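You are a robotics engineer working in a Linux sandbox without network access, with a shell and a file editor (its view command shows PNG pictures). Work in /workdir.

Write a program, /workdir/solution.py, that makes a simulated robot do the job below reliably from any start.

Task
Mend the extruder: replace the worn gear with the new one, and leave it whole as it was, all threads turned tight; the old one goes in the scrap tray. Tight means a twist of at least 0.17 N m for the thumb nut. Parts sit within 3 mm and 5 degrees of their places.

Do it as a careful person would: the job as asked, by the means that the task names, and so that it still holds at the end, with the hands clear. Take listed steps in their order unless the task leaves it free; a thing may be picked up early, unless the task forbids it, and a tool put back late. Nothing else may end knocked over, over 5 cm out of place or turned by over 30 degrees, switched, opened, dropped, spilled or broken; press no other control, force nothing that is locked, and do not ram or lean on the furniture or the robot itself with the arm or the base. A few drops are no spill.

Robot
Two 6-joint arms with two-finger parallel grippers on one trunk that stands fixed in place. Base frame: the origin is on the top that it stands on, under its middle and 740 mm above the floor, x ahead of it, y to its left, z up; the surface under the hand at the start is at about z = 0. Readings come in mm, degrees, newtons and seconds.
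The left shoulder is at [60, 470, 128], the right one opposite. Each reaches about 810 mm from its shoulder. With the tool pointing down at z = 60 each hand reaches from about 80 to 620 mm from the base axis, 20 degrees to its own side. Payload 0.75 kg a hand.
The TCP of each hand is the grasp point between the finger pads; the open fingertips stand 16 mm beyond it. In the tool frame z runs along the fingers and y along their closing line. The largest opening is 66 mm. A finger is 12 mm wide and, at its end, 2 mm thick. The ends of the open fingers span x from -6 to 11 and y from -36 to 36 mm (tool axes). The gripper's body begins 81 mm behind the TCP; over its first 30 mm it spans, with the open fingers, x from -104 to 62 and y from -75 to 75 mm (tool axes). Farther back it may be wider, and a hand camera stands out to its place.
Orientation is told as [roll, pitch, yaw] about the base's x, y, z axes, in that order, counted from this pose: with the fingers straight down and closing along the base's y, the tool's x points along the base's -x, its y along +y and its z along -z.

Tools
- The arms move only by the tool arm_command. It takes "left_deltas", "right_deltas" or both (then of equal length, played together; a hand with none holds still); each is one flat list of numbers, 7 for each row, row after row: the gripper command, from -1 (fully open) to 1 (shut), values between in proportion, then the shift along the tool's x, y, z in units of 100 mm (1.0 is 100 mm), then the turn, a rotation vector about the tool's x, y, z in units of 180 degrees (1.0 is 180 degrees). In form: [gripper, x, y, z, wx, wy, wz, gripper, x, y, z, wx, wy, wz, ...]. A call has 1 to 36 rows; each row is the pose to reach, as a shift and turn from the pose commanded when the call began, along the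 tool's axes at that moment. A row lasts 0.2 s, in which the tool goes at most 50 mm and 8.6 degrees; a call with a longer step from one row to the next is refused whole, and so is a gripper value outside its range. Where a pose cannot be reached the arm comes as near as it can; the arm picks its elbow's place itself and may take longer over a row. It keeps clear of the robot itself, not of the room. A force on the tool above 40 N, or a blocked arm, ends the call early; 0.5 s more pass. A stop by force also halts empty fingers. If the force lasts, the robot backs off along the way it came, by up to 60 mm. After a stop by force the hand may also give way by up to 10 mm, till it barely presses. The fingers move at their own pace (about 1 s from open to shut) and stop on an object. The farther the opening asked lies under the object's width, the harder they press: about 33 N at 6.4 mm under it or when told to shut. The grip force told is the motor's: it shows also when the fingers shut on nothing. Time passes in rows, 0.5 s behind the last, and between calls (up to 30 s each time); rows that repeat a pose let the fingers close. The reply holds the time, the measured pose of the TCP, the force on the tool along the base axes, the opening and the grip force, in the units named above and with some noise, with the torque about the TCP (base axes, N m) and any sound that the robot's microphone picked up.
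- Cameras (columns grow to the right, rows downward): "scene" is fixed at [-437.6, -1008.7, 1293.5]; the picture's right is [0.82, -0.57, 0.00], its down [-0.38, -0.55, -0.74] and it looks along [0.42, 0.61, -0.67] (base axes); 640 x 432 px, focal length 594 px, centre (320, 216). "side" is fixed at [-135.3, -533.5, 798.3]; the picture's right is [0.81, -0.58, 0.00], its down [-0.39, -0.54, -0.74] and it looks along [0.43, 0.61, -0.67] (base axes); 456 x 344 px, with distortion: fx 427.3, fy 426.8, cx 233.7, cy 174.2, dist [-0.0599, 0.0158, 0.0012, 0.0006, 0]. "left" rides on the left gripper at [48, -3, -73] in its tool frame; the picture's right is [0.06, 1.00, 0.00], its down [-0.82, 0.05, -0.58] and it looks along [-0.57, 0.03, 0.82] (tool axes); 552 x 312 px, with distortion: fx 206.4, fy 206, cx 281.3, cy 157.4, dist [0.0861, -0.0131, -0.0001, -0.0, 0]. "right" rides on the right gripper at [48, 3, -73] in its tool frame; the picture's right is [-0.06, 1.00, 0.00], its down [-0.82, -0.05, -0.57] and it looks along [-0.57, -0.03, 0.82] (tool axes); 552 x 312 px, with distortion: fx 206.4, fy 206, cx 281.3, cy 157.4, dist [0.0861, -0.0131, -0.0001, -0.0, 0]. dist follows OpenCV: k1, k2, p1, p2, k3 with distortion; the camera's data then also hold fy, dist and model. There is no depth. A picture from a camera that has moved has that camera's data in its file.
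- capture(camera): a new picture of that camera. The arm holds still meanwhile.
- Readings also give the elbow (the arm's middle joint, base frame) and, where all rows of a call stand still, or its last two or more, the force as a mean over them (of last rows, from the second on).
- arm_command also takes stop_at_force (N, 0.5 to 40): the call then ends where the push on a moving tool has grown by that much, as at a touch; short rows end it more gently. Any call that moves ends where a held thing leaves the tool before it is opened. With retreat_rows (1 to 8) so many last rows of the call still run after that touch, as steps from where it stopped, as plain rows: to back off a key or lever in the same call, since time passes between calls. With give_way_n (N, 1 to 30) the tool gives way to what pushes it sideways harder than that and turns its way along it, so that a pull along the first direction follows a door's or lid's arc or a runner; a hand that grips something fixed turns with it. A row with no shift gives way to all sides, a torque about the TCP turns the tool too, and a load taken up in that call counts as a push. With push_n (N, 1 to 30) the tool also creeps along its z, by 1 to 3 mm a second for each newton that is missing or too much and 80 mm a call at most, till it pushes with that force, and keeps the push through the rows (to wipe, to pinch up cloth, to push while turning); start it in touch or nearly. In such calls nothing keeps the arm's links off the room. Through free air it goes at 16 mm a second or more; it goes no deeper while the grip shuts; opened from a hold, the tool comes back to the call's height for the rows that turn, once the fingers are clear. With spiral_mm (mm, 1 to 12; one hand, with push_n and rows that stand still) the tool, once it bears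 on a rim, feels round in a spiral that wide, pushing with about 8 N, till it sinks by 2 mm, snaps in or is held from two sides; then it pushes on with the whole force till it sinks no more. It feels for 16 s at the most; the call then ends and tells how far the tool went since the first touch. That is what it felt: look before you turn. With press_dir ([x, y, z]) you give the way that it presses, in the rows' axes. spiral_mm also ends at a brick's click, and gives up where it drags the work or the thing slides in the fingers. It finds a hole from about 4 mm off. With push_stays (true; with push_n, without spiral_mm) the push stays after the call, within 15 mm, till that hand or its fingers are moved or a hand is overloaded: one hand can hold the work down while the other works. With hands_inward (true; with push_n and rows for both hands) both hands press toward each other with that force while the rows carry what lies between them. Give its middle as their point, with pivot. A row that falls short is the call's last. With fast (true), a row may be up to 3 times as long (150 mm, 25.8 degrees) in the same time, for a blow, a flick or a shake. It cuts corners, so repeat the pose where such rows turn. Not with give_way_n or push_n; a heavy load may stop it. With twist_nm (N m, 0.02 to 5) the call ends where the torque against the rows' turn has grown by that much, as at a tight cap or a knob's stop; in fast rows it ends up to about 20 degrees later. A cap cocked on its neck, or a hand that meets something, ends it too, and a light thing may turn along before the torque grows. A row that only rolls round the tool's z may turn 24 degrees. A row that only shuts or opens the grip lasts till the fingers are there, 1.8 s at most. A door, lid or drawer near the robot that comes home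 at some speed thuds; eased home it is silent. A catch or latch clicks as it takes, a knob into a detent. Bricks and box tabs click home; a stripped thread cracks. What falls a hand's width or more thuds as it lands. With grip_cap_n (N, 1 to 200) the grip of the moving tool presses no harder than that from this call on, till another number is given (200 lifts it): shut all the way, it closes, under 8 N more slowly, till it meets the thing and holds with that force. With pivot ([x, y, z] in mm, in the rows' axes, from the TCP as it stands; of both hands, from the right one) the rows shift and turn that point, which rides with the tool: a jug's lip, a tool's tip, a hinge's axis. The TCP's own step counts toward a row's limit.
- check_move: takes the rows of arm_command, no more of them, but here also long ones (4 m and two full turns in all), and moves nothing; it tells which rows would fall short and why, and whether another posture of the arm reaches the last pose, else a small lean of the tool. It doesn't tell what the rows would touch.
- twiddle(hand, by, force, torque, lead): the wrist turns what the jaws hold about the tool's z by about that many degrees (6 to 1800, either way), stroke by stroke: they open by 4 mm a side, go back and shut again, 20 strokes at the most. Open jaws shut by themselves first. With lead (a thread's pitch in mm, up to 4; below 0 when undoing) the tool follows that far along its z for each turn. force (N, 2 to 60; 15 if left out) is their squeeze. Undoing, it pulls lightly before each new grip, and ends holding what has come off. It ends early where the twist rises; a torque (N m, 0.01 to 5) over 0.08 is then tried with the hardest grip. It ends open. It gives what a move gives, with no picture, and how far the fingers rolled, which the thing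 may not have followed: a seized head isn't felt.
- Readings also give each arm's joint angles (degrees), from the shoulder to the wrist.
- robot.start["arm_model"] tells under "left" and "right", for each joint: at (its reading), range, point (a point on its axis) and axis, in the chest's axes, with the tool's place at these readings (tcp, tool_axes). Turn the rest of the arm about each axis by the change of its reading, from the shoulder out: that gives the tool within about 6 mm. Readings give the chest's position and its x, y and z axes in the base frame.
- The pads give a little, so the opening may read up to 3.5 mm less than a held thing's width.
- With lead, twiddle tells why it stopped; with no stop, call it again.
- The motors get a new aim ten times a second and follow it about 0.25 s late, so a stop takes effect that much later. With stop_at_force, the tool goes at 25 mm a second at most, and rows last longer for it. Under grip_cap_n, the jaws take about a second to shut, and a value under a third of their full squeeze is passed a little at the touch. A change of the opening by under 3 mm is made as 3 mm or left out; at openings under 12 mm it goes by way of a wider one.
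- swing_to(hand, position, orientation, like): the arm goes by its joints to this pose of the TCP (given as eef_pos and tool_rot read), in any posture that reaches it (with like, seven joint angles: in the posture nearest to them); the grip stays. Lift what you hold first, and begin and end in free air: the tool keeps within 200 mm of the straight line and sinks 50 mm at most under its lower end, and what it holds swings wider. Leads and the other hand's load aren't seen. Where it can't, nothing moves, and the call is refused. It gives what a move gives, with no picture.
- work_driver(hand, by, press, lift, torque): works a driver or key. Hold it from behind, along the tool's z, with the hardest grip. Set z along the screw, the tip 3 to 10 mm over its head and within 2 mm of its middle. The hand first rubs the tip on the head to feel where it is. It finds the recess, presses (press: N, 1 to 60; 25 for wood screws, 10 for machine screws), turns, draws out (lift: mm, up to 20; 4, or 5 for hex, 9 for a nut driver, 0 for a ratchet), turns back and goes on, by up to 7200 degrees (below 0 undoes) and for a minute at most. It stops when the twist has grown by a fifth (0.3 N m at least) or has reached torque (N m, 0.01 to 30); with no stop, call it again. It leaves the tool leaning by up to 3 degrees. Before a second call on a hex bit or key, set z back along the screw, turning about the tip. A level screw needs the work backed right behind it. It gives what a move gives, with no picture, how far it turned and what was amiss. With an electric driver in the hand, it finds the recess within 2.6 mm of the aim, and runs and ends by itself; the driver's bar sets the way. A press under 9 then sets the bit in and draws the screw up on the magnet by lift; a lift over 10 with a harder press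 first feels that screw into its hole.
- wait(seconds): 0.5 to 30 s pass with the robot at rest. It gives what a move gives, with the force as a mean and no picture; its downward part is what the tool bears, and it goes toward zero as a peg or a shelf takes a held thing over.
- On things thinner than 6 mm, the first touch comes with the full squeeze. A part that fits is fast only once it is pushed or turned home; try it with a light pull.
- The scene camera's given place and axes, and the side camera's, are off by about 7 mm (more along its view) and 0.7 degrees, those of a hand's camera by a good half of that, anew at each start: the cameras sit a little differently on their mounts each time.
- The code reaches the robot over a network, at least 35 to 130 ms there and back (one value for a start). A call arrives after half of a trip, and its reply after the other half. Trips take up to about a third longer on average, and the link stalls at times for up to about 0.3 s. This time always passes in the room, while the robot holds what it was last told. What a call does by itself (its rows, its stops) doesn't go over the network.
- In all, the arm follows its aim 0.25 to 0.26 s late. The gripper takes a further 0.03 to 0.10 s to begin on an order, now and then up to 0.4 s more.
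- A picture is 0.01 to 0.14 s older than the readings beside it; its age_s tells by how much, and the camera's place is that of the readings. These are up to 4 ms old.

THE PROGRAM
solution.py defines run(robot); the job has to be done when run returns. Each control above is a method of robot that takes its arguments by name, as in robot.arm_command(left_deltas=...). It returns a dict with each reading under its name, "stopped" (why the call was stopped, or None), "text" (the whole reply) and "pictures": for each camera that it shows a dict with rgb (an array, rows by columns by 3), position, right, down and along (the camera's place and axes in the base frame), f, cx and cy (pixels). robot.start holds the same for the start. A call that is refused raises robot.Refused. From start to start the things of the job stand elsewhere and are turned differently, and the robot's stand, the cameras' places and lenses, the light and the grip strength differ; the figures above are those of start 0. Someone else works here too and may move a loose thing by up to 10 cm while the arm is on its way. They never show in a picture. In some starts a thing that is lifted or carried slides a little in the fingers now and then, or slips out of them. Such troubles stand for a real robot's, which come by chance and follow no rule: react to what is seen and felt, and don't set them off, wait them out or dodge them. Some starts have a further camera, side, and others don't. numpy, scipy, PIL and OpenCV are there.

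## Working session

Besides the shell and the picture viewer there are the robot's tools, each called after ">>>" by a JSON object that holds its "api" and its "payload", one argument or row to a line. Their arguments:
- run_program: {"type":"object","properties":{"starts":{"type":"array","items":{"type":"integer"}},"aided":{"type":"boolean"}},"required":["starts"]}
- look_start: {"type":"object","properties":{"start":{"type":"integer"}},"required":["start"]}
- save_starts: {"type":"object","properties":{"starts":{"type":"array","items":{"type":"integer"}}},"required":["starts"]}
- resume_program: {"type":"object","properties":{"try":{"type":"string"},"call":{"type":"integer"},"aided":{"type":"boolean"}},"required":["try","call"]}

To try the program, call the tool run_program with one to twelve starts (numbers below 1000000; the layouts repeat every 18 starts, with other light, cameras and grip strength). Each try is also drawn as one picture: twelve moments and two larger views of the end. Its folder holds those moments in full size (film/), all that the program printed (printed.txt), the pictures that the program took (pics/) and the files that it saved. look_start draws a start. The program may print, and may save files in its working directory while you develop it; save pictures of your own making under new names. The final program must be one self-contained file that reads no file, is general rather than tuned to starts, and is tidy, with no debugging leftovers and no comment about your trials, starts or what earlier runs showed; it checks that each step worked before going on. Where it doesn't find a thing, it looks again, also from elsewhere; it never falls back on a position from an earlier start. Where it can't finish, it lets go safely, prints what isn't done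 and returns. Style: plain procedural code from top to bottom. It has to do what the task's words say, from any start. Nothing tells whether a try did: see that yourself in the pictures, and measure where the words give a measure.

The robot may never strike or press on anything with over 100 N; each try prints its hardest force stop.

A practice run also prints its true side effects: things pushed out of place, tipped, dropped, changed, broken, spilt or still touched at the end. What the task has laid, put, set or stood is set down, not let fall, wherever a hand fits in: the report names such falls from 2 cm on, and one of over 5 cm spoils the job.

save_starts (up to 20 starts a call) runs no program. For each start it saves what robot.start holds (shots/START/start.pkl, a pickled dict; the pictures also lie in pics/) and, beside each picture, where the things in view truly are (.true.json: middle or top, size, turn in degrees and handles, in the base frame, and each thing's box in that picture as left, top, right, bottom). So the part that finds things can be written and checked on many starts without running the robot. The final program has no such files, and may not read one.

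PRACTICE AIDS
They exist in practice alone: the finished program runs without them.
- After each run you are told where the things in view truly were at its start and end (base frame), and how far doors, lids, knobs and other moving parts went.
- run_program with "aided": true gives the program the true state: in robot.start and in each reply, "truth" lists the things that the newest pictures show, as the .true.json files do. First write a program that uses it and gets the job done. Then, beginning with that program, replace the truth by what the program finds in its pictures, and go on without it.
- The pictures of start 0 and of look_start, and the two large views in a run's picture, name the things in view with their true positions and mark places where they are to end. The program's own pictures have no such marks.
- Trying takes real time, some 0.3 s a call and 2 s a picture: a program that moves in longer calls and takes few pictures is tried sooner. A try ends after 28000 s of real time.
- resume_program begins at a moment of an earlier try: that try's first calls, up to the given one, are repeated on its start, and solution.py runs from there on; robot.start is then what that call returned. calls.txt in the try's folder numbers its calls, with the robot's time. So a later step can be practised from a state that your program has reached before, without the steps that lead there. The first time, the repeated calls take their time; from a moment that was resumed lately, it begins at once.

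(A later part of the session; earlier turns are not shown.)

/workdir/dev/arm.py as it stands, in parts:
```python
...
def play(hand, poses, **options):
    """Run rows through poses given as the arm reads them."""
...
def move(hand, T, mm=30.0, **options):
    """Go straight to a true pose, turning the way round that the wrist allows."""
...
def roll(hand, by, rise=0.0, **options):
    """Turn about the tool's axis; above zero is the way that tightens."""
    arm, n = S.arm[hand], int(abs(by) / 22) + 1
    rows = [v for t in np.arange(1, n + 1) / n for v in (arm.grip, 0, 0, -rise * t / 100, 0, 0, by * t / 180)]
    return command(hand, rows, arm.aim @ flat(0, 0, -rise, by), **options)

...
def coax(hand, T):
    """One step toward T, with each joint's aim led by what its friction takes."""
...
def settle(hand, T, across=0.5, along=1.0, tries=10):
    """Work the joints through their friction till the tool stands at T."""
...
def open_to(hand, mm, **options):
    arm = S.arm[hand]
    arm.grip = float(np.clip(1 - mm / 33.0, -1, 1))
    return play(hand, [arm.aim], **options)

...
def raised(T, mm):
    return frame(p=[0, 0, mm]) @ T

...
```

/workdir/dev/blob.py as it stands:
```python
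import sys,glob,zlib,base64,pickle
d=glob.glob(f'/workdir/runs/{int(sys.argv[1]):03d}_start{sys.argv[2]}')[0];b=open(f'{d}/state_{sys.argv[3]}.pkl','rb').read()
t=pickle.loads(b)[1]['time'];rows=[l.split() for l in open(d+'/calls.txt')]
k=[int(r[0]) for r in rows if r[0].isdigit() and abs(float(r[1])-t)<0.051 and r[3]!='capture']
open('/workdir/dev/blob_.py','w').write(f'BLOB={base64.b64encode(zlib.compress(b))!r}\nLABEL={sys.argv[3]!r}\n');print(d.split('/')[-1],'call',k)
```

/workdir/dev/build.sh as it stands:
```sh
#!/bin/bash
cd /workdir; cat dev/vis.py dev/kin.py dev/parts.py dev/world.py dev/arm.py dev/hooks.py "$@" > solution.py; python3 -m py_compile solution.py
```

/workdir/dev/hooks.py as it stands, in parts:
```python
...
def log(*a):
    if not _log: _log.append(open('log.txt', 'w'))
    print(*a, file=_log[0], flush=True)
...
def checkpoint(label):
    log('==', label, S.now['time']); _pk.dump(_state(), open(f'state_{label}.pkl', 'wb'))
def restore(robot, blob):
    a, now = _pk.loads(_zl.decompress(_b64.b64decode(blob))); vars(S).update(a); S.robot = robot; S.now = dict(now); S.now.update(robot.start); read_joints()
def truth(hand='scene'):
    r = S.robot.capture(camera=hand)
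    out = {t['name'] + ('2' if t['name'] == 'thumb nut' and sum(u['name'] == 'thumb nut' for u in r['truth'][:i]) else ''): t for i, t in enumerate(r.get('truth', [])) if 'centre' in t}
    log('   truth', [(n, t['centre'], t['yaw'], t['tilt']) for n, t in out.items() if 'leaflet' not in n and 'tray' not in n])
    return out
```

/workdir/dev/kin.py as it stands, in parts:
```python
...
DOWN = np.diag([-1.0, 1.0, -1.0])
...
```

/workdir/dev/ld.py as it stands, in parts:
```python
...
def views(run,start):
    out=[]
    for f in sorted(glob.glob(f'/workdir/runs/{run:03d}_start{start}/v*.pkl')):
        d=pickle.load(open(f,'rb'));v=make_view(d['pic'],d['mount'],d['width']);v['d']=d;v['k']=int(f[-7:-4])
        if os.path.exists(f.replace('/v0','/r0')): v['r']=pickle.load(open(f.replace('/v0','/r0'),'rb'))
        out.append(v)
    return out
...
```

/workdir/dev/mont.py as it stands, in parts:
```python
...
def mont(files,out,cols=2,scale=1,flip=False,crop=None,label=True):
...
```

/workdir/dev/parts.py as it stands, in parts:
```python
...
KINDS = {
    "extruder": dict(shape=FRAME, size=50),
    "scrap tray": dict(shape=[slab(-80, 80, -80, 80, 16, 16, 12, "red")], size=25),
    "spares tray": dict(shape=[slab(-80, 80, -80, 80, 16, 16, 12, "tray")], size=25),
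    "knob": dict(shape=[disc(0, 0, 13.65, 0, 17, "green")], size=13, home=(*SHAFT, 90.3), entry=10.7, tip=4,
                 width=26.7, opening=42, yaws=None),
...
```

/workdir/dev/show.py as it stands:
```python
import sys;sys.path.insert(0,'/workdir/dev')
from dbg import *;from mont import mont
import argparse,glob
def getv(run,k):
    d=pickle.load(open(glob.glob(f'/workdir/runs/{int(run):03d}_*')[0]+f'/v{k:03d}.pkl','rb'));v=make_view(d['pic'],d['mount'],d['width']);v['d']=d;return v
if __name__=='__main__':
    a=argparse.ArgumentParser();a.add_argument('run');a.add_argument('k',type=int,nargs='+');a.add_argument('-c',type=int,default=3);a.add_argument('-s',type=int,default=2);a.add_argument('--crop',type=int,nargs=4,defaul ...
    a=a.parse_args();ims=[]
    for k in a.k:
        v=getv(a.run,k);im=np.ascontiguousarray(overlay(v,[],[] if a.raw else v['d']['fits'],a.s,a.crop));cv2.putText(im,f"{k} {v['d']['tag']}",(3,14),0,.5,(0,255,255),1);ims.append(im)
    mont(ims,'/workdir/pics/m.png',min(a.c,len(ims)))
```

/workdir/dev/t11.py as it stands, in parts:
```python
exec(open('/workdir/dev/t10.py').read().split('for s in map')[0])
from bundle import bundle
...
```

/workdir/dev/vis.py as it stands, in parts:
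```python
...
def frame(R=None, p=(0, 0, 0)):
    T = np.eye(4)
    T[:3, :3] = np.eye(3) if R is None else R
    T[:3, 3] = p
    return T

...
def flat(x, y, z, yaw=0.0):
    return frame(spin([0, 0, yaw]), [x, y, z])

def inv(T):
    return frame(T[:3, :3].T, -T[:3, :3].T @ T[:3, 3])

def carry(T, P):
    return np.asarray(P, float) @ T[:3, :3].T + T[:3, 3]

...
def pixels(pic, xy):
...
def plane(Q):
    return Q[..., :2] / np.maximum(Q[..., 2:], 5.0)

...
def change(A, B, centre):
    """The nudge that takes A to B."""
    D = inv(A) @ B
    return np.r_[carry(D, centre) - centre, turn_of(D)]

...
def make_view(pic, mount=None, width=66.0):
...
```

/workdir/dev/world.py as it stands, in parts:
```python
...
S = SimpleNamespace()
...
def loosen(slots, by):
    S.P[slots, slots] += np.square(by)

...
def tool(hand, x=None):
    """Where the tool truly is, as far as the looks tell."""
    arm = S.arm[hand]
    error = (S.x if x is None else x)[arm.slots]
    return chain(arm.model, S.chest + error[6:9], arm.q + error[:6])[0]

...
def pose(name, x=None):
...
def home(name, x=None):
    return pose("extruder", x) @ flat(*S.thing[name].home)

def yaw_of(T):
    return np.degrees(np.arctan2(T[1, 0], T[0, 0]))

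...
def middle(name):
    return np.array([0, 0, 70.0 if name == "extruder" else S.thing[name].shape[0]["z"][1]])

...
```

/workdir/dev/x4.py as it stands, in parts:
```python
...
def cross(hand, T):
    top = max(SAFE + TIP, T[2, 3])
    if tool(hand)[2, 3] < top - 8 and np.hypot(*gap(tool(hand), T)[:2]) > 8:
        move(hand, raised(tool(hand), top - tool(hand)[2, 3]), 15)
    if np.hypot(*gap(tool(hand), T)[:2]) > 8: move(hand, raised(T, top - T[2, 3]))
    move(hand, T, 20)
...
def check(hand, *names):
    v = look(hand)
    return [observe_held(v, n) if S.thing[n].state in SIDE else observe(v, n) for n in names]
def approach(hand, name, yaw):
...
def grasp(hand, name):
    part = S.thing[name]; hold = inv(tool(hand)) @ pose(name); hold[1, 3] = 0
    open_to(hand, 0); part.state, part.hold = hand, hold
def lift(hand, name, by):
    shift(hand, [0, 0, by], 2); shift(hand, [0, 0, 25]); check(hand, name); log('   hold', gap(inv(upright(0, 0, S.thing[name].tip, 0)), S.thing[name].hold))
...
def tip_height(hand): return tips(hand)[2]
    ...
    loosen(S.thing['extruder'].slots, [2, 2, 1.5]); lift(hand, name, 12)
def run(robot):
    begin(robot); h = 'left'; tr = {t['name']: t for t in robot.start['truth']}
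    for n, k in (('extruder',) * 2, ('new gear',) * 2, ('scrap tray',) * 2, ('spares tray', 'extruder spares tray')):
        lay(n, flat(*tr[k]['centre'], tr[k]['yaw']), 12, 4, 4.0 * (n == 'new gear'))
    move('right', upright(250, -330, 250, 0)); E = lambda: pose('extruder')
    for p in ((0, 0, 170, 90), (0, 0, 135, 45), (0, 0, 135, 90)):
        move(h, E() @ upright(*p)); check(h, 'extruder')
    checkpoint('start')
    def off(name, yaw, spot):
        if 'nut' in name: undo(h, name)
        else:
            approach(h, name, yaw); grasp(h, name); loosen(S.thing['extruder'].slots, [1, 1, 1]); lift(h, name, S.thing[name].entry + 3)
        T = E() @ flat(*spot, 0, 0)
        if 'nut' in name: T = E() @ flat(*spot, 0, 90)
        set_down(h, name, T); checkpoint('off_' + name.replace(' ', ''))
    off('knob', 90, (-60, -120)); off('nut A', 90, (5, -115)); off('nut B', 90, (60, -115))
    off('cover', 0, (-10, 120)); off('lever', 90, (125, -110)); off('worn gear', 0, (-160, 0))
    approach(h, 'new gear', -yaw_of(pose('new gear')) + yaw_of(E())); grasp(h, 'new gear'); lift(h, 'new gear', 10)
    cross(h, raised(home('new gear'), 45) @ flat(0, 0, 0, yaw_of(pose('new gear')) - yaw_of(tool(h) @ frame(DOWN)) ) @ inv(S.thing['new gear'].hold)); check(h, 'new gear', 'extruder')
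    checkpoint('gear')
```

>>> {"api": "run_program", "payload": {
  "starts": [0],
  "aided": true
}}

```text
start 0: the program ran to its end; ended at 412 s after 268 calls; force stops 0; side effects: extruder gear is still touched; picture: runs/016_start0/film.png
truly, at the start (base frame, mm): extruder middle [242.0, 126.0, 50.0], turned -50.0 degrees; new gear middle [309.0, 370.0, 15.0], turned -112.0 degrees; idler lever middle [254.0, 93.0, 73.0], turned -50.0 degrees; extruder cover middle [235.0, 135.0, 83.0], turned -50.0 degrees; thumb nut middle [200.0, 177.0, 93.0], turned -50.0 degrees; thumb nut middle [281.0, 104.0, 92.0], turned -50.0 degrees; feed knob middle [226.0, 146.0, 99.0], turned -50.0 degrees; worn gear middle [246.0, 121.0, 68.0], turned -50.0 degrees; extruder tray top [404.0, -216.0, 4.0], turned -99.0 degrees; scrap tray middle [404.0, -216.0, 8.0], turned -99.0 degrees; extruder spares tray middle [309.0, 370.0, 8.0], turned -112.0 degrees; extruder leaflet middle [579.0, 141.0, 133.0], turned -95.0 degrees
truly, at the end (base frame, mm): extruder middle [242.0, 127.0, 50.0], turned -50.0 degrees; new gear middle [243.0, 124.0, 117.0], turned -113.0 degrees; idler lever middle [238.0, -32.0, 6.0], turned -51.0 degrees; extruder cover middle [326.0, 213.0, 3.0], turned -49.0 degrees; thumb nut middle [155.0, 50.0, 7.0], turned 82.0 degrees; thumb nut middle [192.0, 7.0, 7.0], turned 80.0 degrees; feed knob middle [111.0, 95.0, 9.0], turned -50.0 degrees; worn gear middle [140.0, 246.0, 11.0], turned -50.0 degrees; extruder tray top [404.0, -216.0, 4.0], turned -99.0 degrees; extruder spares tray middle [309.0, 370.0, 8.0], turned -112.0 degrees; scrap tray middle [404.0, -216.0, 8.0], turned -99.0 degrees; extruder leaflet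 middle [579.0, 141.0, 133.0], turned -95.0 degrees
```

```bash
cd /workdir; grep -E '^  |==' runs/016_start0/log.txt | grep -v 'extruder ok' | cut -c1-120; grep 'extruder ok' runs/016_start0/log.txt | awk '{printf "%s:%s/%s/%s ",$1,$5,$7,$9}'; sed -i "s/d=pickle.load(open(glob.glob(f'\/workdir\/runs\/{int(run):03d}_\*')\[0\]+/d=pickle.load(open(glob.glob(f'\/workdir\/runs\/{int(run.split(\":\")[0]):03d}_start{run.split(\":\")[1] if \":\" in run else \"*\"}')[0]+/" dev/show.py; head -6 dev/show.py | tail -2
```

```text
== start 10.0
  v8 knob ok good 0.81 n 56 sur 1.4 d [-0.   1.2  0.1 -1.7 -0.1  0. ]
   hold [-0.9 -0.   0.2  1.5  1.2 90.2]
   down [110.5  95.1   0.4]
  v9 knob ok good 0.89 n 63 sur 0.3 d [-0.2 -0.2 -0.1  0.2  0.3 -0. ]
== off_knob 37.4
  v14 nut A NO good 0.49 n 20 sur 0.4 d [-0.5  0.  -0.1  0.   0.   0. ]
   hold [ 0.   0.  -0.1  0.   0.   0. ]
   down [154.7  50.4  -0. ]
  v15 nut A ok good 0.52 n 31 sur 1.0 d [-0.2 -0.2 -0.8 -0.1 -1.3 -0. ]
== off_nutA 154.4
  v20 nut B NO good 0.50 n 21 sur 0.7 d [ 0.9 -0.1  0.  -0.  -0.3 -0. ]
   hold [0.  0.  0.8 0.  0.  0. ]
   down [190.9   5.3   0.5]
  v21 nut B NO good 0.34 n 21 sur 0.8 d [ 1.7  1.  -0.1  0.3 -0.3  0.1]
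== off_nutB 274.5
  v26 cover ok good 0.89 n 178 sur 0.8 d [ 0.4 -0.1 -0.1 -0.1  0.1  0.5]
   hold [ 0.1 -0.1  0.2 -0.1  0.2 -0.6]
   down [325.4 211.5   0.3]
  v27 cover ok good 0.70 n 111 sur 0.2 d [-0.7 -0.   0.  -0.   0.   0.1]
== off_cover 310.8
  v32 lever ok good 0.77 n 66 sur 0.6 d [-0.  -0.6  0.   0.5 -0.1  0.1]
   hold [ 0.1  0.  -0.7 -0.3 -0.4 89.7]
   down [237.1 -42.4   5.1]
  v33 lever ok good 0.97 n 92 sur 0.8 d [ 1.5  0.2  0.6 -0.3 -0.1 -0.7]
== off_lever 350.0
  v38 worn gear ok good 0.87 n 34 sur 0.9 d [-0.1  0.  -0.2  0.   1.3 -0. ]
   hold [ 0.5  0.  -0.6 -0.   1.1 -0. ]
   down [138.5 246.2  -0.5]
  v39 worn gear NO good 0.43 n 29 sur 1.6 d [-3.4  1.4  0.5  0.1  0.  -0. ]
== off_worngear 388.4
  v40 new gear ok good 0.96 n 95 sur 0.8 d [ 0.8 -0.1 -0.9 -0.1  0.1 -0. ]
  v41 new gear ok good 0.93 n 106 sur 1.5 d [ 0.3  0.4 -0.4 -0.4  0.2  0. ]
  v42 new gear ok good 0.85 n 104 sur 0.8 d [ 0.1  0.1 -0.5 -0.2  0.1  0. ]
  v43 new gear ok good 0.78 n 98 sur 0.5 d [-0.  -0.1  0.  -0.2  0.1 -0. ]
  v44 new gear NO good 0.46 n 38 sur 0.7 d [-0.   0.   0.   0.8 -0.5 -0. ]
   hold [-0.3  0.   0.5  0.2 -0.  61.7]
  v45 new gear ok good 0.57 n 41 sur 0.9 d [-0.1 -0.   0.6 -0.3  0.1  0. ]
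== gear 412.2
v1:0.84/236/0.5 v2:0.77/269/1.5 v3:0.80/218/0.9 v4:0.79/199/0.7 v5:0.76/180/0.9 v6:0.71/173/1.2 v7:0.68/174/1.7 v10:0.82/165/0.5 v11:0.69/146/0.6 v12:0.64/123/0.9 v13:0.51/127/0.6 v16:0.84/191/0.7 v17:0.82/267/0.6 v18:0.81/292/2.0 v19:0.81/268/0.9 v22:0.83/172/1.9 v23:0.83/211/1.0 v24:0.77/210/1.2 v25:0.81/227/0.5 v28:0.88/206/0.7 v29:0.88/155/1.0 v30:0.73/188/1.1 v31:0.68/178/0.5 v34:0.72/88/0.6 v35:0.73/96/1.5 v36:0.64/87/1.0 v37:0.66/94/1.4 v45:0.70/70/0.8     d=pickle.load(open(glob.glob(f'/workdir/runs/{int(run.split(":")[0]):03d}_start{run.split(":")[1] if ":" in run else "*"}')[0]+f'/v{k:03d}.pkl','rb'));v=make_view(d['pic'],d['mount'],d['width']);v['d']=d;return v
if __name__=='__main__':
```

```bash
cd /workdir; sed -i 's/^import argparse,glob/import argparse,glob,types/' dev/show.py; python3 dev/show.py 16 8 14 15 20 21 26 32 39 44 45 13 33 -c 4 -s 2 --crop 170 30 400 200; python3 dev/blob.py 16 0 gear
```

```text
016_start0 call [267]
```

View /workdir/pics/m.png

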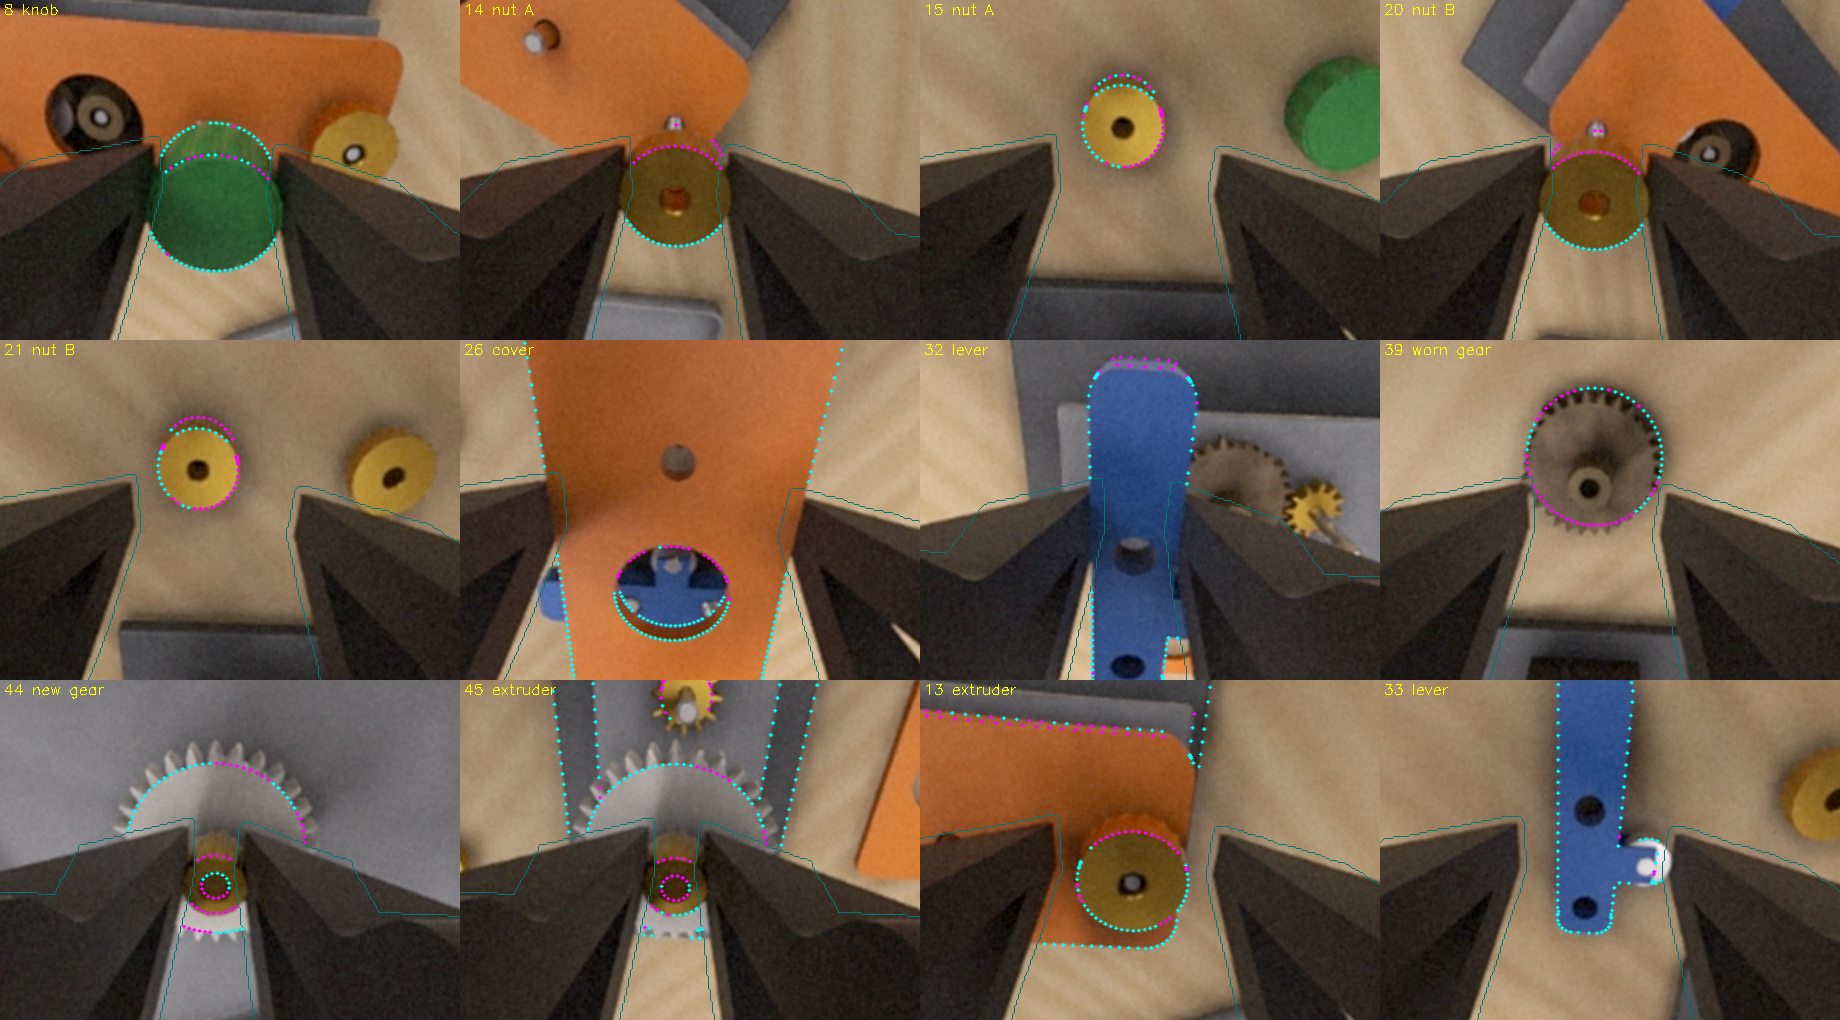

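```bash
cd /workdir; python3 - <<'E'
s=open('dev/x4.py').read();open('dev/lib4.py','w').write(s[:s.index('def run(')])
E
cat > dev/x5.py <<'E'
def goal(name, h, turn=0.0): return raised(home(name), h) @ flat(0, 0, 0, turn) @ inv(S.thing[name].hold)
def off_home(name): return carry(inv(home(name)), pose(name)[:3, 3])
def insert(hand, name, turn=0.0, depth=4.0):
    part = S.thing[name]
    cross(hand, goal(name, part.entry + 15, turn)); check(hand, name, 'extruder')
    settle(hand, goal(name, part.entry + 4, turn), 1, 1.5); check(hand, name, 'extruder')
    log('   settled', settle(hand, goal(name, part.entry + 1.5, turn), 0.3, 0.6), off_home(name)); check(hand, 'extruder')
    stall = 0
    for k in range(16):
        h = off_home(name)[2]
        if h < part.entry - depth or stall > 3: break
        coax(hand, goal(name, h - 1.5, turn)); log('   at', off_home(name))
        stall = stall + 1 if off_home(name)[2] > h - 0.3 else 0
    return h < part.entry - depth
def press(hand, n, rows=8, **kw):
    r = play(hand, [S.arm[hand].aim] * rows, push_n=n, **kw); log('     ', r['text'].split('\n')[-1][:200])
def release(hand, name):
    part = S.thing[name]; log('   seat', off_home(name)); open_to(hand, part.opening); part.state = 'fitted'
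    loosen(S.thing['extruder'].slots, [1, 1, 1]); move(hand, raised(tool(hand), 135 - tip_height(hand)), 6); check(hand, 'extruder'); truth(hand)
def fetch(hand, name, yaw):
    if S.thing[name].yaws is None: yaw = yaw + yaw_of(pose('extruder')) - yaw_of(pose(name))
    approach(hand, name, yaw); grasp(hand, name); lift(hand, name, 10)
def free_turn(name, yaw): return yaw - yaw_of(inv(S.thing[name].hold) @ frame(DOWN))
def screw(h, name):
    fetch(h, name, 90); ok = insert(h, name, free_turn(name, 90)); press(h, 2); log('   at', off_home(name))
    q = S.arm[h].q[5]; roll(h, q + 135, -0.3); z = tip_height(h)
    for i in range(12):
        open_to(h, 36); roll(h, -270, float(np.clip(z - 0.6 * i - tip_height(h), -1, 1)))
        open_to(h, 0); r = roll(h, 270, -0.6, twist_nm=0.2)
        if r['stopped']: log(r['text']); break
    checkpoint('tight' + name[-1]); truth(h)
    release(h, name)
def run(robot):
    restore(robot, BLOB); h = 'left'
    t = free_turn('new gear', 0); t = round(t / 12) * 12
    insert(h, 'new gear', t); press(h, 4); release(h, 'new gear'); checkpoint('on_gear')
    fetch(h, 'lever', 90); insert(h, 'lever', 0, 15); checkpoint('lever15')
    S.thing['lever'].entry = 11.9; insert2 = [coax(h, goal('lever', off_home('lever')[2] - 1.5)) for _ in range(5)]; press(h, 4); release(h, 'lever'); checkpoint('on_lever')
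    fetch(h, 'cover', 0); insert(h, 'cover', 0, 9); press(h, 4); release(h, 'cover'); checkpoint('on_cover')
    screw(h, 'nut A'); checkpoint('on_nutA'); screw(h, 'nut B'); checkpoint('on_nutB')
    fetch(h, 'knob', 90); insert(h, 'knob', free_turn('knob', 90), 3); press(h, 6); log('   at', off_home('knob')); press(h, 14); release(h, 'knob')
E
dev/build.sh dev/blob_.py dev/lib4.py dev/x5.py
```

```text
(no output)
```

>>> {"api": "resume_program", "payload": {
  "try": "016_start0",
  "call": 267,
  "aided": true
}}

```text
start 0: the program ran to its end; ended at 873 s after 338 calls; force stops 0; side effects: none; picture: runs/017_start0/film.png
truly, at the start (base frame, mm): extruder middle [242.0, 126.0, 50.0], turned -50.0 degrees; new gear middle [309.0, 370.0, 15.0], turned -112.0 degrees; idler lever middle [254.0, 93.0, 73.0], turned -50.0 degrees; extruder cover middle [235.0, 135.0, 83.0], turned -50.0 degrees; thumb nut middle [200.0, 177.0, 93.0], turned -50.0 degrees; thumb nut middle [281.0, 104.0, 92.0], turned -50.0 degrees; feed knob middle [226.0, 146.0, 99.0], turned -50.0 degrees; worn gear middle [246.0, 121.0, 68.0], turned -50.0 degrees; extruder tray top [404.0, -216.0, 4.0], turned -99.0 degrees; scrap tray middle [404.0, -216.0, 8.0], turned -99.0 degrees; extruder spares tray middle [309.0, 370.0, 8.0], turned -112.0 degrees; extruder leaflet middle [579.0, 141.0, 133.0], turned -95.0 degrees
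truly, at the end (base frame, mm): extruder middle [242.0, 128.0, 50.0], turned -50.0 degrees; new gear middle [246.0, 123.0, 68.0], turned -112.0 degrees; idler lever middle [254.0, 95.0, 73.0], turned -49.0 degrees; extruder cover middle [235.0, 136.0, 83.0], turned -50.0 degrees; thumb nut middle [199.0, 178.0, 92.0], turned 8.0 degrees; thumb nut middle [281.0, 106.0, 92.0], turned 131.0 degrees; feed knob middle [226.0, 147.0, 100.0], turned -50.0 degrees; worn gear middle [140.0, 246.0, 11.0], turned -50.0 degrees; extruder tray top [404.0, -216.0, 4.0], turned -99.0 degrees; extruder spares tray middle [309.0, 370.0, 8.0], turned -112.0 degrees; scrap tray middle [404.0, -216.0, 8.0], turned -99.0 degrees; extruder leaflet middle [579.0, 141.0, 133.0], turned -95.0 degrees
```

```bash
cd /workdir; sed -e 's/ q6 / q/; s/Mz /M/' runs/017_start0/log.txt | awk '/== on_gear/{exit} {print}' | cut -c1-200; echo ......; awk '/== on_gear/{f=1} f' runs/017_start0/log.txt | grep -E '^   [a-z]|==|push_n|twist|heard|^     ' | grep -v truth | cut -c1-230 | awk '/^   at/{printf "%s", substr($0,6); next} {print}'
```

```text
413.2 l [  3.9  -1.1 106.8] F [ 1.2 -1.2  4.5] M0.03 q13 w 12.2   
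  v1 new gear ok good 0.64 n 51 sur 0.2 d [ 0.1 -0.   0.1 -0.2  0.1  0. ]
  v1 extruder ok good 0.72 n 76 sur 1.3 d [-0.   0.2  0.4 -0.  -0.1  0. ]
414.6 l [ 7.6 -1.5 92.5] F [ 0.2 -1.5  5.5] M0.05 q13 w 12.2   
415.8 l [ 5.5  0.  90.6] F [ 3.8 -6.9  1.3] M0.05 q13 w 12.2   
417.0 l [ 5.4  0.8 90.4] F [-0.5  2.  -4.9] M0.04 q13 w 12.2   
418.2 l [ 7.   0.4 90.8] F [ 3.5 -7.9 -1.4] M0.04 q13 w 12.2   
419.4 l [ 7.3  0.  90.9] F [ 4.1 -9.  -0.3] M-0.05 q13 w 12.2   
  v2 new gear ok good 0.69 n 55 sur 0.1 d [ 0.   0.   0.   0.1 -0.1 -0. ]
  v2 extruder ok good 0.68 n 83 sur 0.6 d [ 0.   0.   0.1 -0.  -0.  -0. ]
420.8 l [ 7.1  0.3 90.8] F [ 2.9 -6.2  0.9] M0.03 q13 w 12.2   
422.0 l [ 5.7  0.3 88.8] F [ 3.1 -6.6  1. ] M-0.01 q13 w 12.2   
423.2 l [ 6.  -0.  88.8] F [ 0.6 -2.5 -1.2] M-0.03 q13 w 12.2   
424.4 l [ 6.2  0.  88.8] F [-2.4  2.4 -3.7] M-0.01 q13 w 12.2   
425.6 l [ 6.3  0.  89.1] F [ 3.8 -8.1 -2.8] M0.04 q13 w 12.2   
426.9 l [ 6.1  0.7 90.1] F [-0.9  2.8 -6.3] M0.02 q13 w 12.2   
428.1 l [ 7.2  0.6 90.2] F [ 0.1  2.1 -2.5] M-0.03 q13 w 12.2   
429.3 l [ 6.7  0.2 90.1] F [ 1.7 -3.4  0.4] M-0.06 q13 w 12.2   
430.4 l [ 6.2 -0.2 90.1] F [ 1.4 -3.3  1.4] M-0.02 q13 w 12.2   
   settled True [-0.2 -0.1 21.3]
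  v3 extruder ok good 0.69 n 83 sur 1.3 d [-0.1 -0.2  0.2 -0.  -0.   0. ]
431.8 l [ 6.9 -0.7 88.8] F [ 1.2 -1.9  4.4] M-0.04 q13 w 12.2   
   at [ 0.5 -0.6 19.9]
433.0 l [ 6.2 -0.3 85.8] F [ 2.9 -2.9  4.1] M0.01 q13 w 12.2   
   at [-0.3 -0.3 16.9]
434.2 l [ 6.1 -0.1 82.9] F [-1.3  2.9  2. ] M-0.01 q13 w 12.2   
   at [-0.5 -0.1 14. ]
436.4 l [ 6.4 -0.4 69.8] F [-0.2 -0.9  4.4] M-0.03 q13 w 12.2 {'push_n': 4}  
      chest axes: [[1.0, 0.0, 0.0], [0.0, 1.0, 0.0], [0.0, 0.0, 1.0]]
   seat [-0.1 -0.4  0.9]
438.0 l [ 6.4 -0.4 69.7] F [-0.9 -0.7 -0.6] M0.0 q13 w 30.2   
441.0 l [  4.4  -0.2 121.3] F [ 0.2 -1.3 -6.6] M0.01 q13 w 30.2   
  v4 extruder ok good 0.81 n 183 sur 1.0 d [-0.1 -0.2 -0.1  0.1 -0.  -0.1]
   truth [('extruder', [242.0, 127.0, 50.0], -50.0, 0), ('new gear', [246.0, 122.0, 68.0], -111.0, 0), ('idler lever', [238.0, -32.0, 6.0], -51.0, 0), ('extruder cover', [326.0, 213.0, 3.0], -49.0, 0)
......
== on_gear 441.0
   hold [ 0.5 -0.   0.3  0.1 -0.3 89.9]
   settled False [ 0.2  1.1 31.3]
 [ 0.3  0.5 31.2] [ 0.3  0.2 31.1] [-0.6 -0.9 28.5] [-0.6 -0.9 27.3] [-0.8 -0.9 25.7] [-0.5 -1.  23.6] [ 0.2  0.5 21.1] [-0.   0.5 19. ] [-0.7  0.7 16.4] [-0.5  0.7 16.1] [ 0.1  0.5 13.9]== lever15 493.5
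501.8 l [ 41.7 -17.5  69.1] F [ 0.8 -1.8 12.1] Mz 0.04 q6 103 w 16.8 {'push_n': 4}  
      chest axes: [[1.0, 0.0, 0.0001], [0.0, 1.0, 0.0], [-0.0001, 0.0, 1.0]]
   seat [-0.2 -0.3 -0. ]
== on_lever 506.6
   hold [-0.3  0.  -0.1 -0.   0.1  0.3]
   settled True [ 0.1  0.1 22.4]
 [ 0.3  0.9 22.3] [ 0.6  0.7 20.7] [-0.3 -0.1 19.5] [-0.4 -0.4 17.6] [-0.6 -0.3 15.7] [-0.5  0.  13.1] [ 0.1  0.7 10.9]554.9 l [-9.2  0.5 80.7] F [ 1.  -2.4 14.6] Mz 0.04 q6 12 w 50.8 {'push_n': 4}  
      chest axes: [[1.0, 0.0, 0.0001], [0.0, 1.0, 0.0001], [-0.0001, -0.0001, 1.0]]
   seat [ 1.   0.5 -0.2]
== on_cover 559.5
   hold [-0.6  0.  -0.2 -0.  -0.1  0.7]
   settled True [ 0.2 -0.1 12.4]
 [-0.8 -1.1 12.1] [-0.2 -0.3 10.5] [-0.6  0.3  7.8] [-0.2  0.4  6. ]612.5 l [-66.7  -0.1  95.3] F [-0.3 -0.1  2. ] Mz 0.06 q6 104 w 22.3 {'push_n': 2}  
      chest axes: [[1.0, 0.0, 0.0], [0.0, 1.0, 0.0], [0.0, 0.0, 1.0]]
 [-0.6  0.4  4.8]624.7 l [-66.9   0.4  93.5] F [-0.7  0.5  2.4] Mz 0.0 q6 -135 w 22.3 {'twist_nm': 0.2}  
633.1 l [-67.2   0.4  92.7] F [ 1.4 -2.1  0.5] Mz 0.0 q6 -134 w 22.3 {'twist_nm': 0.2}  
641.5 l [-67.3   0.4  92.3] F [ 2.3 -3.9  2. ] Mz -0.01 q6 -135 w 22.3 {'twist_nm': 0.2}  
650.9 l [-67.    0.3  91.7] F [-1.6  2.3  0.6] Mz -0.01 q6 -135 w 22.3 {'twist_nm': 0.2}  
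659.7 l [-67.8   0.1  91.8] F [ 0.4 -2.   0.9] Mz 0.01 q6 -134 w 22.3 {'twist_nm': 0.2}  
668.2 l [-67.    0.4  91.2] F [ 1.7 -7.9  2.5] Mz 0.0 q6 -134 w 22.3 {'twist_nm': 0.2}  
677.6 l [-67.1   0.2  90.6] F [ 0.  -0.8 -0.6] Mz -0.02 q6 -134 w 22.3 {'twist_nm': 0.2}  
685.3 l [-68.2   0.2  90.3] F [1.3 0.7 0.6] Mz -0.25 q6 28 w 22.3 {'twist_nm': 0.2} stopped in row 7 (left hand): the torque grew by the amount asked; the commanded pose is now the measured one ['stopped in row 7 (left hand): the 
== tightA 685.3
   seat [-1.7  0.2 -0.2]
== on_nutA 688.8
   hold [-1.2 -0.   0.9  0.5 -0.7  0.5]
   settled True [ 0.   0.1 12.4]
 [-0.5  0.  10.7] [-0.9  0.4  8.7] [-0.5 -0.   6.2]736.6 l [41.4 15.5 95.4] F [-0.3  2.   2.6] Mz -0.01 q6 98 w 22.3 {'push_n': 2}  
      chest axes: [[1.0, 0.0, 0.0], [0.0, 1.0, 0.0], [0.0, 0.0, 1.0]]
 [-0.5  0.4  4. ]748.0 l [41.6 15.9 94. ] F [ 3.6 -5.3  6.7] Mz 0.11 q6 -134 w 22.3 {'twist_nm': 0.2}  
757.4 l [41.6 16.  92.7] F [ 1.2 -1.2  2.9] Mz 0.03 q6 -134 w 22.3 {'twist_nm': 0.2}  
766.0 l [41.3 15.9 92.3] F [-0.2  0.9  2. ] Mz 0.03 q6 -134 w 22.3 {'twist_nm': 0.2}  
774.6 l [42.  16.1 91.8] F [ 2.3 -5.   1.6] Mz 0.04 q6 -134 w 22.3 {'twist_nm': 0.2}  
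783.8 l [41.3 15.9 92.1] F [-0.5  1.8 -0.6] Mz 0.08 q6 -134 w 22.3 {'twist_nm': 0.2}  
792.2 l [41.5 16.2 90.7] F [0.  0.5 0.1] Mz -0.01 q6 -134 w 22.3 {'twist_nm': 0.2}  
801.3 l [41.8 16.3 90.6] F [ 0.9 -1.7  1.7] Mz -0.21 q6 -129 w 22.3 {'twist_nm': 0.2} stopped in row 13 (left hand): the torque grew by the amount asked; the commanded pose is now the measured one ['stopped in row 13 (left hand): 
== tightB 801.3
   seat [-1.1 -0.2 -0.8]
== on_nutB 804.8
   hold [-0.1 -0.   0.   1.9  1.8 90.6]
   settled False [ 0.4 -0.6 12.2]
 [-0.2  0.1 11.2] [-0.3  0.7  9.5] [-0.1  0.   8.6] [-0.1 -0.   8.6] [-0.1 -0.   8.5] [-0.2 -0.1  8.4] [-0.   0.2  7.8] [-0.   0.2  7.6]866.0 l [-25.    0.   96.1] F [-1.4  6.7  8.6] Mz 0.04 q6 104 w 26.7 {'push_n': 6}  
      chest axes: [[1.0, 0.0, 0.0], [0.0, 1.0, 0.0], [0.0, 0.0, 1.0]]
 [0.  0.3 1.7]868.3 l [-25.   -0.2  94.6] F [-4.2  6.7 16.7] Mz 0.05 q6 105 w 26.7 {'push_n': 14}  
      chest axes: [[1.0, 0.0, 0.0001], [0.0, 1.0, 0.0001], [-0.0001, -0.0001, 1.0]]
   seat [0.1 0.1 0.2]
```

View /workdir/runs/017_start0/film.png

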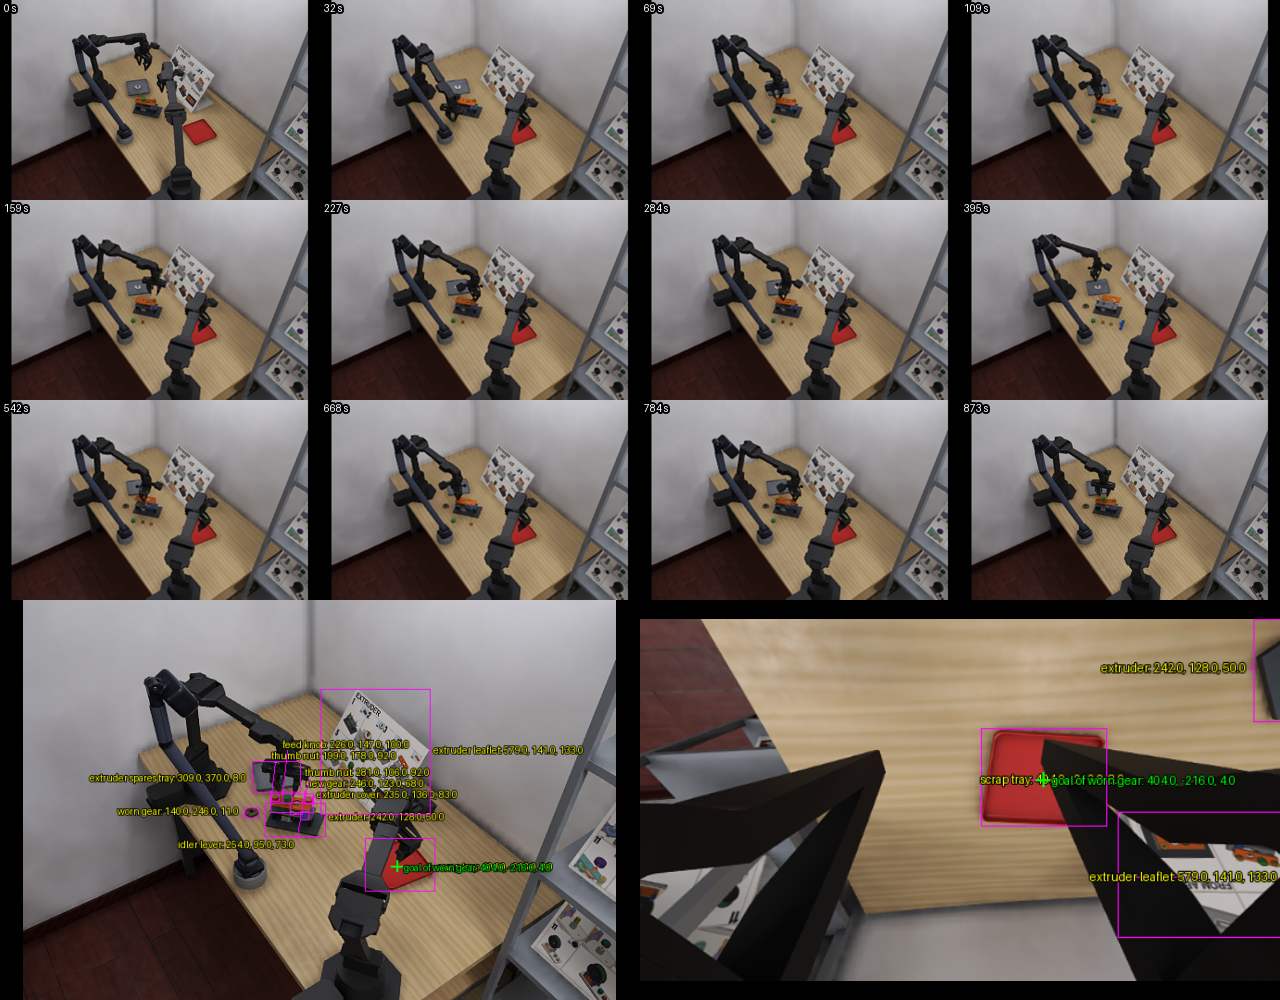

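```bash
cd /workdir; python3 dev/blob.py 17 0 tightA; head -3 runs/017_start0/calls.txt
cat > dev/x6.py <<'E'
def run(robot):
    restore(robot, BLOB); h = 'left'
    for k in range(22):
        r = roll(h, 5); r = S.robot.wait(seconds=1.0)
        log('   M', r['left_moment'], r['left_joint angles'][6], [l for l in r['text'].split('\n') if 'heard' in l], [(t['name'][:8], t['yaw']) for t in S.robot.capture(camera='side')['truth'] if t['name'] in ('thumb nut', 'extruder')])
E
dev/build.sh dev/blob_.py dev/lib4.py dev/x6.py
```

```text
017_start0 call [471]
1 3.3 s arm_command
2 5.3 s arm_command
3 5.4 s capture
```

>>> {"api": "resume_program", "payload": {
  "try": "017_start0",
  "call": 471,
  "aided": true
}}

```text
start 0: the program ran to its end; ended at 740 s after 66 calls; force stops 0; side effects: extruder nut0 is still touched; picture: runs/018_start0/film.png
truly, at the start (base frame, mm): extruder middle [242.0, 126.0, 50.0], turned -50.0 degrees; new gear middle [309.0, 370.0, 15.0], turned -112.0 degrees; idler lever middle [254.0, 93.0, 73.0], turned -50.0 degrees; extruder cover middle [235.0, 135.0, 83.0], turned -50.0 degrees; thumb nut middle [200.0, 177.0, 93.0], turned -50.0 degrees; thumb nut middle [281.0, 104.0, 92.0], turned -50.0 degrees; feed knob middle [226.0, 146.0, 99.0], turned -50.0 degrees; worn gear middle [246.0, 121.0, 68.0], turned -50.0 degrees; extruder tray top [404.0, -216.0, 4.0], turned -99.0 degrees; scrap tray middle [404.0, -216.0, 8.0], turned -99.0 degrees; extruder spares tray middle [309.0, 370.0, 8.0], turned -112.0 degrees; extruder leaflet middle [579.0, 141.0, 133.0], turned -95.0 degrees
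truly, at the end (base frame, mm): extruder middle [242.0, 124.0, 50.0], turned -48.0 degrees; new gear middle [246.0, 119.0, 68.0], turned -108.0 degrees; idler lever middle [255.0, 92.0, 73.0], turned -48.0 degrees; extruder cover middle [235.0, 132.0, 83.0], turned -48.0 degrees; thumb nut middle [198.0, 173.0, 92.0], turned 5.0 degrees; thumb nut middle [192.0, 7.0, 7.0], turned 80.0 degrees; feed knob middle [111.0, 95.0, 9.0], turned -50.0 degrees; worn gear middle [140.0, 246.0, 11.0], turned -50.0 degrees; extruder tray top [404.0, -216.0, 4.0], turned -99.0 degrees; extruder spares tray middle [309.0, 370.0, 8.0], turned -112.0 degrees; scrap tray middle [404.0, -216.0, 8.0], turned -99.0 degrees; extruder leaflet middle [579.0, 141.0, 133.0], turned -95.0 degrees
```

```bash
cd /workdir; grep '   M' runs/018_start0/log.txt | cut -c1-200
```

```text
   M [0.03, -0.08, 0.24] 26.6 [] [('extruder', -50.0), ('thumb nu', 8.0), ('thumb nu', 80.0)]
   M [0.28, -0.04, 0.33] 22.0 [] [('extruder', -50.0), ('thumb nu', 8.0), ('thumb nu', 80.0)]
   M [0.11, 0.0, 0.36] 17.4 [] [('extruder', -50.0), ('thumb nu', 7.0), ('thumb nu', 80.0)]
   M [0.09, -0.02, 0.33] 12.3 [] [('extruder', -50.0), ('thumb nu', 6.0), ('thumb nu', 80.0)]
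   M [-0.11, -0.11, 0.2] 6.4 [] [('extruder', -50.0), ('thumb nu', 6.0), ('thumb nu', 80.0)]
   M [0.49, 0.0, 0.24] 1.7 [] [('extruder', -50.0), ('thumb nu', 5.0), ('thumb nu', 80.0)]
   M [0.36, 0.1, 0.34] -3.1 [] [('extruder', -50.0), ('thumb nu', 5.0), ('thumb nu', 80.0)]
   M [0.39, 0.29, 0.33] -8.0 [] [('extruder', -50.0), ('thumb nu', 4.0), ('thumb nu', 80.0)]
   M [0.45, 0.22, 0.12] -14.2 [] [('extruder', -50.0), ('thumb nu', 4.0), ('thumb nu', 80.0)]
   M [0.19, -0.02, 0.13] -19.3 [] [('extruder', -50.0), ('thumb nu', 4.0), ('thumb nu', 80.0)]
   M [0.21, 0.19, 0.19] -23.7 [] [('extruder', -50.0), ('thumb nu', 4.0), ('thumb nu', 80.0)]
   M [0.4, 0.25, -0.02] -30.3 [] [('extruder', -49.0), ('thumb nu', 4.0), ('thumb nu', 80.0)]
   M [-0.08, -0.04, -0.07] -35.2 [] [('extruder', -49.0), ('thumb nu', 4.0), ('thumb nu', 80.0)]
   M [0.16, 0.07, 0.3] -38.1 [] [('extruder', -49.0), ('thumb nu', 4.0), ('thumb nu', 80.0)]
   M [-0.18, -0.17, 0.03] -44.8 [] [('extruder', -49.0), ('thumb nu', 4.0), ('thumb nu', 80.0)]
   M [0.23, 0.18, -0.04] -48.0 [] [('extruder', -48.0), ('thumb nu', 5.0), ('thumb nu', 80.0)]
   M [-0.3, -0.22, -0.03] -52.6 [] [('extruder', -48.0), ('thumb nu', 5.0), ('thumb nu', 80.0)]
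   M [0.01, -0.06, 0.02] -57.9 [] [('extruder', -48.0), ('thumb nu', 5.0), ('thumb nu', 80.0)]
   M [0.01, -0.07, -0.04] -62.8 [] [('extruder', -48.0), ('thumb nu', 5.0), ('thumb nu', 80.0)]
   M [0.02, -0.07, 0.01] -68.0 [] [('extruder', -48.0), ('thumb nu', 5.0), ('thumb nu', 80.0)]
   M [-0.25, -0.19, -0.06] -72.9 [] [('extruder', -48.0), ('thumb nu', 5.0), ('thumb nu', 80.0)]
   M [-0.1, -0.09, 0.02] -77.9 [] [('extruder', -48.0), ('thumb nu', 5.0), ('thumb nu', 80.0)]
```

```bash
cd /workdir
cat > dev/rp.py <<'E'
import sys,glob,pickle;sys.path.insert(0,'/workdir/dev')
from mont import mont
for _f in ('vis','kin','parts','world','arm'): exec(open(f'/workdir/dev/{_f}.py').read())
np.set_printoptions(suppress=True,linewidth=200,precision=2)
def note(view,name,fit,ok,prior): view.setdefault('fits',[]).append(dict(fit,name=name,ok=ok,d=change(prior,fit['T'],middle(name))))
def log(*a): print(*a)
def files(run,start='*'): return sorted(glob.glob(f'/workdir/runs/{run:03d}_start{start}/v*.pkl'))
def load(f):
    d=pickle.load(open(f,'rb'));a,now=pickle.loads(d['state']);vars(S).update(a);S.now=now
    for n,k in KINDS.items(): vars(S.thing[n]).update(k)
    h=d['hand'];v=dict(make_view(d['pic'],d['mount'],d['width']),hand=h,tag=d['tag'],id=f.split('/')[-2].replace('_start',':').lstrip('0')+':'+str(int(f[-7:-4])),old=d['fits'])
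    return v
def get(run,start,k): return load(f'/workdir/runs/{run:03d}_start{start}/v{k:03d}.pkl')
def draw(v,scale=2,crop=(170,30,400,200),fits=None):
    im=cv2.resize(np.ascontiguousarray((255*(v['rgb']/255)**.75).astype(np.uint8)[...,::-1]),None,fx=scale,fy=scale,interpolation=cv2.INTER_CUBIC)
    for f in (v.get('fits',[]) if fits is None else fits):
        if 'e' in f:
            for p,h in zip(pixels(v['pic'],plane(carry(f['T'],f['e']['P']))),f['hit']): cv2.circle(im,tuple(np.round(((p+.5)*scale-.5)*8).astype(int).tolist()),9,(255,255,0) if h else (255,0,255),-1,cv2.LINE_AA,3)
    if crop: im=np.ascontiguousarray(im[int(crop[1]*scale):int(crop[3]*scale),int(crop[0]*scale):int(crop[2]*scale)])
    cv2.putText(im,v['id']+' '+v['tag'],(3,14),0,.5,(0,255,255),1);return im
def show(ims,c=4): mont(ims,'/workdir/pics/m.png',min(c,len(ims)))
E
cat > dev/t12.py <<'E'
exec(open('/workdir/dev/rp.py').read())
ims=[]
for r,k in ((16,15),(16,21),(16,14),(17,20),(17,22),(17,24),(17,25),(17,26)):
    v=get(r,0,k);ims.append(draw(v,4,(215,50,325,165),[]))
    print(v['tag'],end=', ')
show(ims)
E
python3 dev/t12.py; grep -E '  v' runs/017_start0/log.txt | awk '{printf "%s:%s%s/%s ",$1,$2,($3~/^[AB]|gear/)?$3:"",($3~/^[AB]|gear/)?$6:$5}'
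```

```text
nut A, nut B, nut A, extruder, extruder, nut A, nut A, nut A, v1:newgear/0.64 v1:extruder/0.72 v2:newgear/0.69 v2:extruder/0.68 v3:extruder/0.69 v4:extruder/0.81 v5:lever/0.96 v6:lever/0.90 v7:lever/0.92 v8:lever/0.91 v9:lever/0.93 v10:lever/0.85 v10:extruder/0.85 v11:lever/0.81 v11:extruder/0.86 v12:extruder/0.88 v13:extruder/0.89 v14:cover/0.74 v15:cover/0.77 v16:cover/0.83 v17:cover/0.84 v18:cover/0.82 v19:cover/0.89 v19:extruder/0.86 v20:cover/0.86 v20:extruder/0.62 v21:extruder/0.64 v22:extruder/0.75 v23:nutA/0.31 v24:nutA/0.48 v25:nutA/0.32 v26:nutA/0.19 v27:nutA/0.42 v28:nutA/0.57 v28:extruder/0.59 v29:nutA/0.53 v29:extruder/0.53 v30:extruder/0.56 v31:extruder/0.70 v32:nutB/0.24 v33:nutB/0.39 v34:nutB/0.54 v35:nutB/0.37 v36:nutB/0.60 v37:nutB/0.57 v37:extruder/0.67 v38:nutB/0.57 v38:extruder/0.76 v39:extruder/0.78 v40:extruder/0.64 v41:knob/0.98 v42:knob/0.86 v43:knob/0.73 v44:knob/0.62 v45:knob/0.85 v46:knob/0.84 v46:extruder/0.49 v47:knob/0.86 v47:extruder/0.39 v48:extruder/0.37 v49:extruder/0.56 
```

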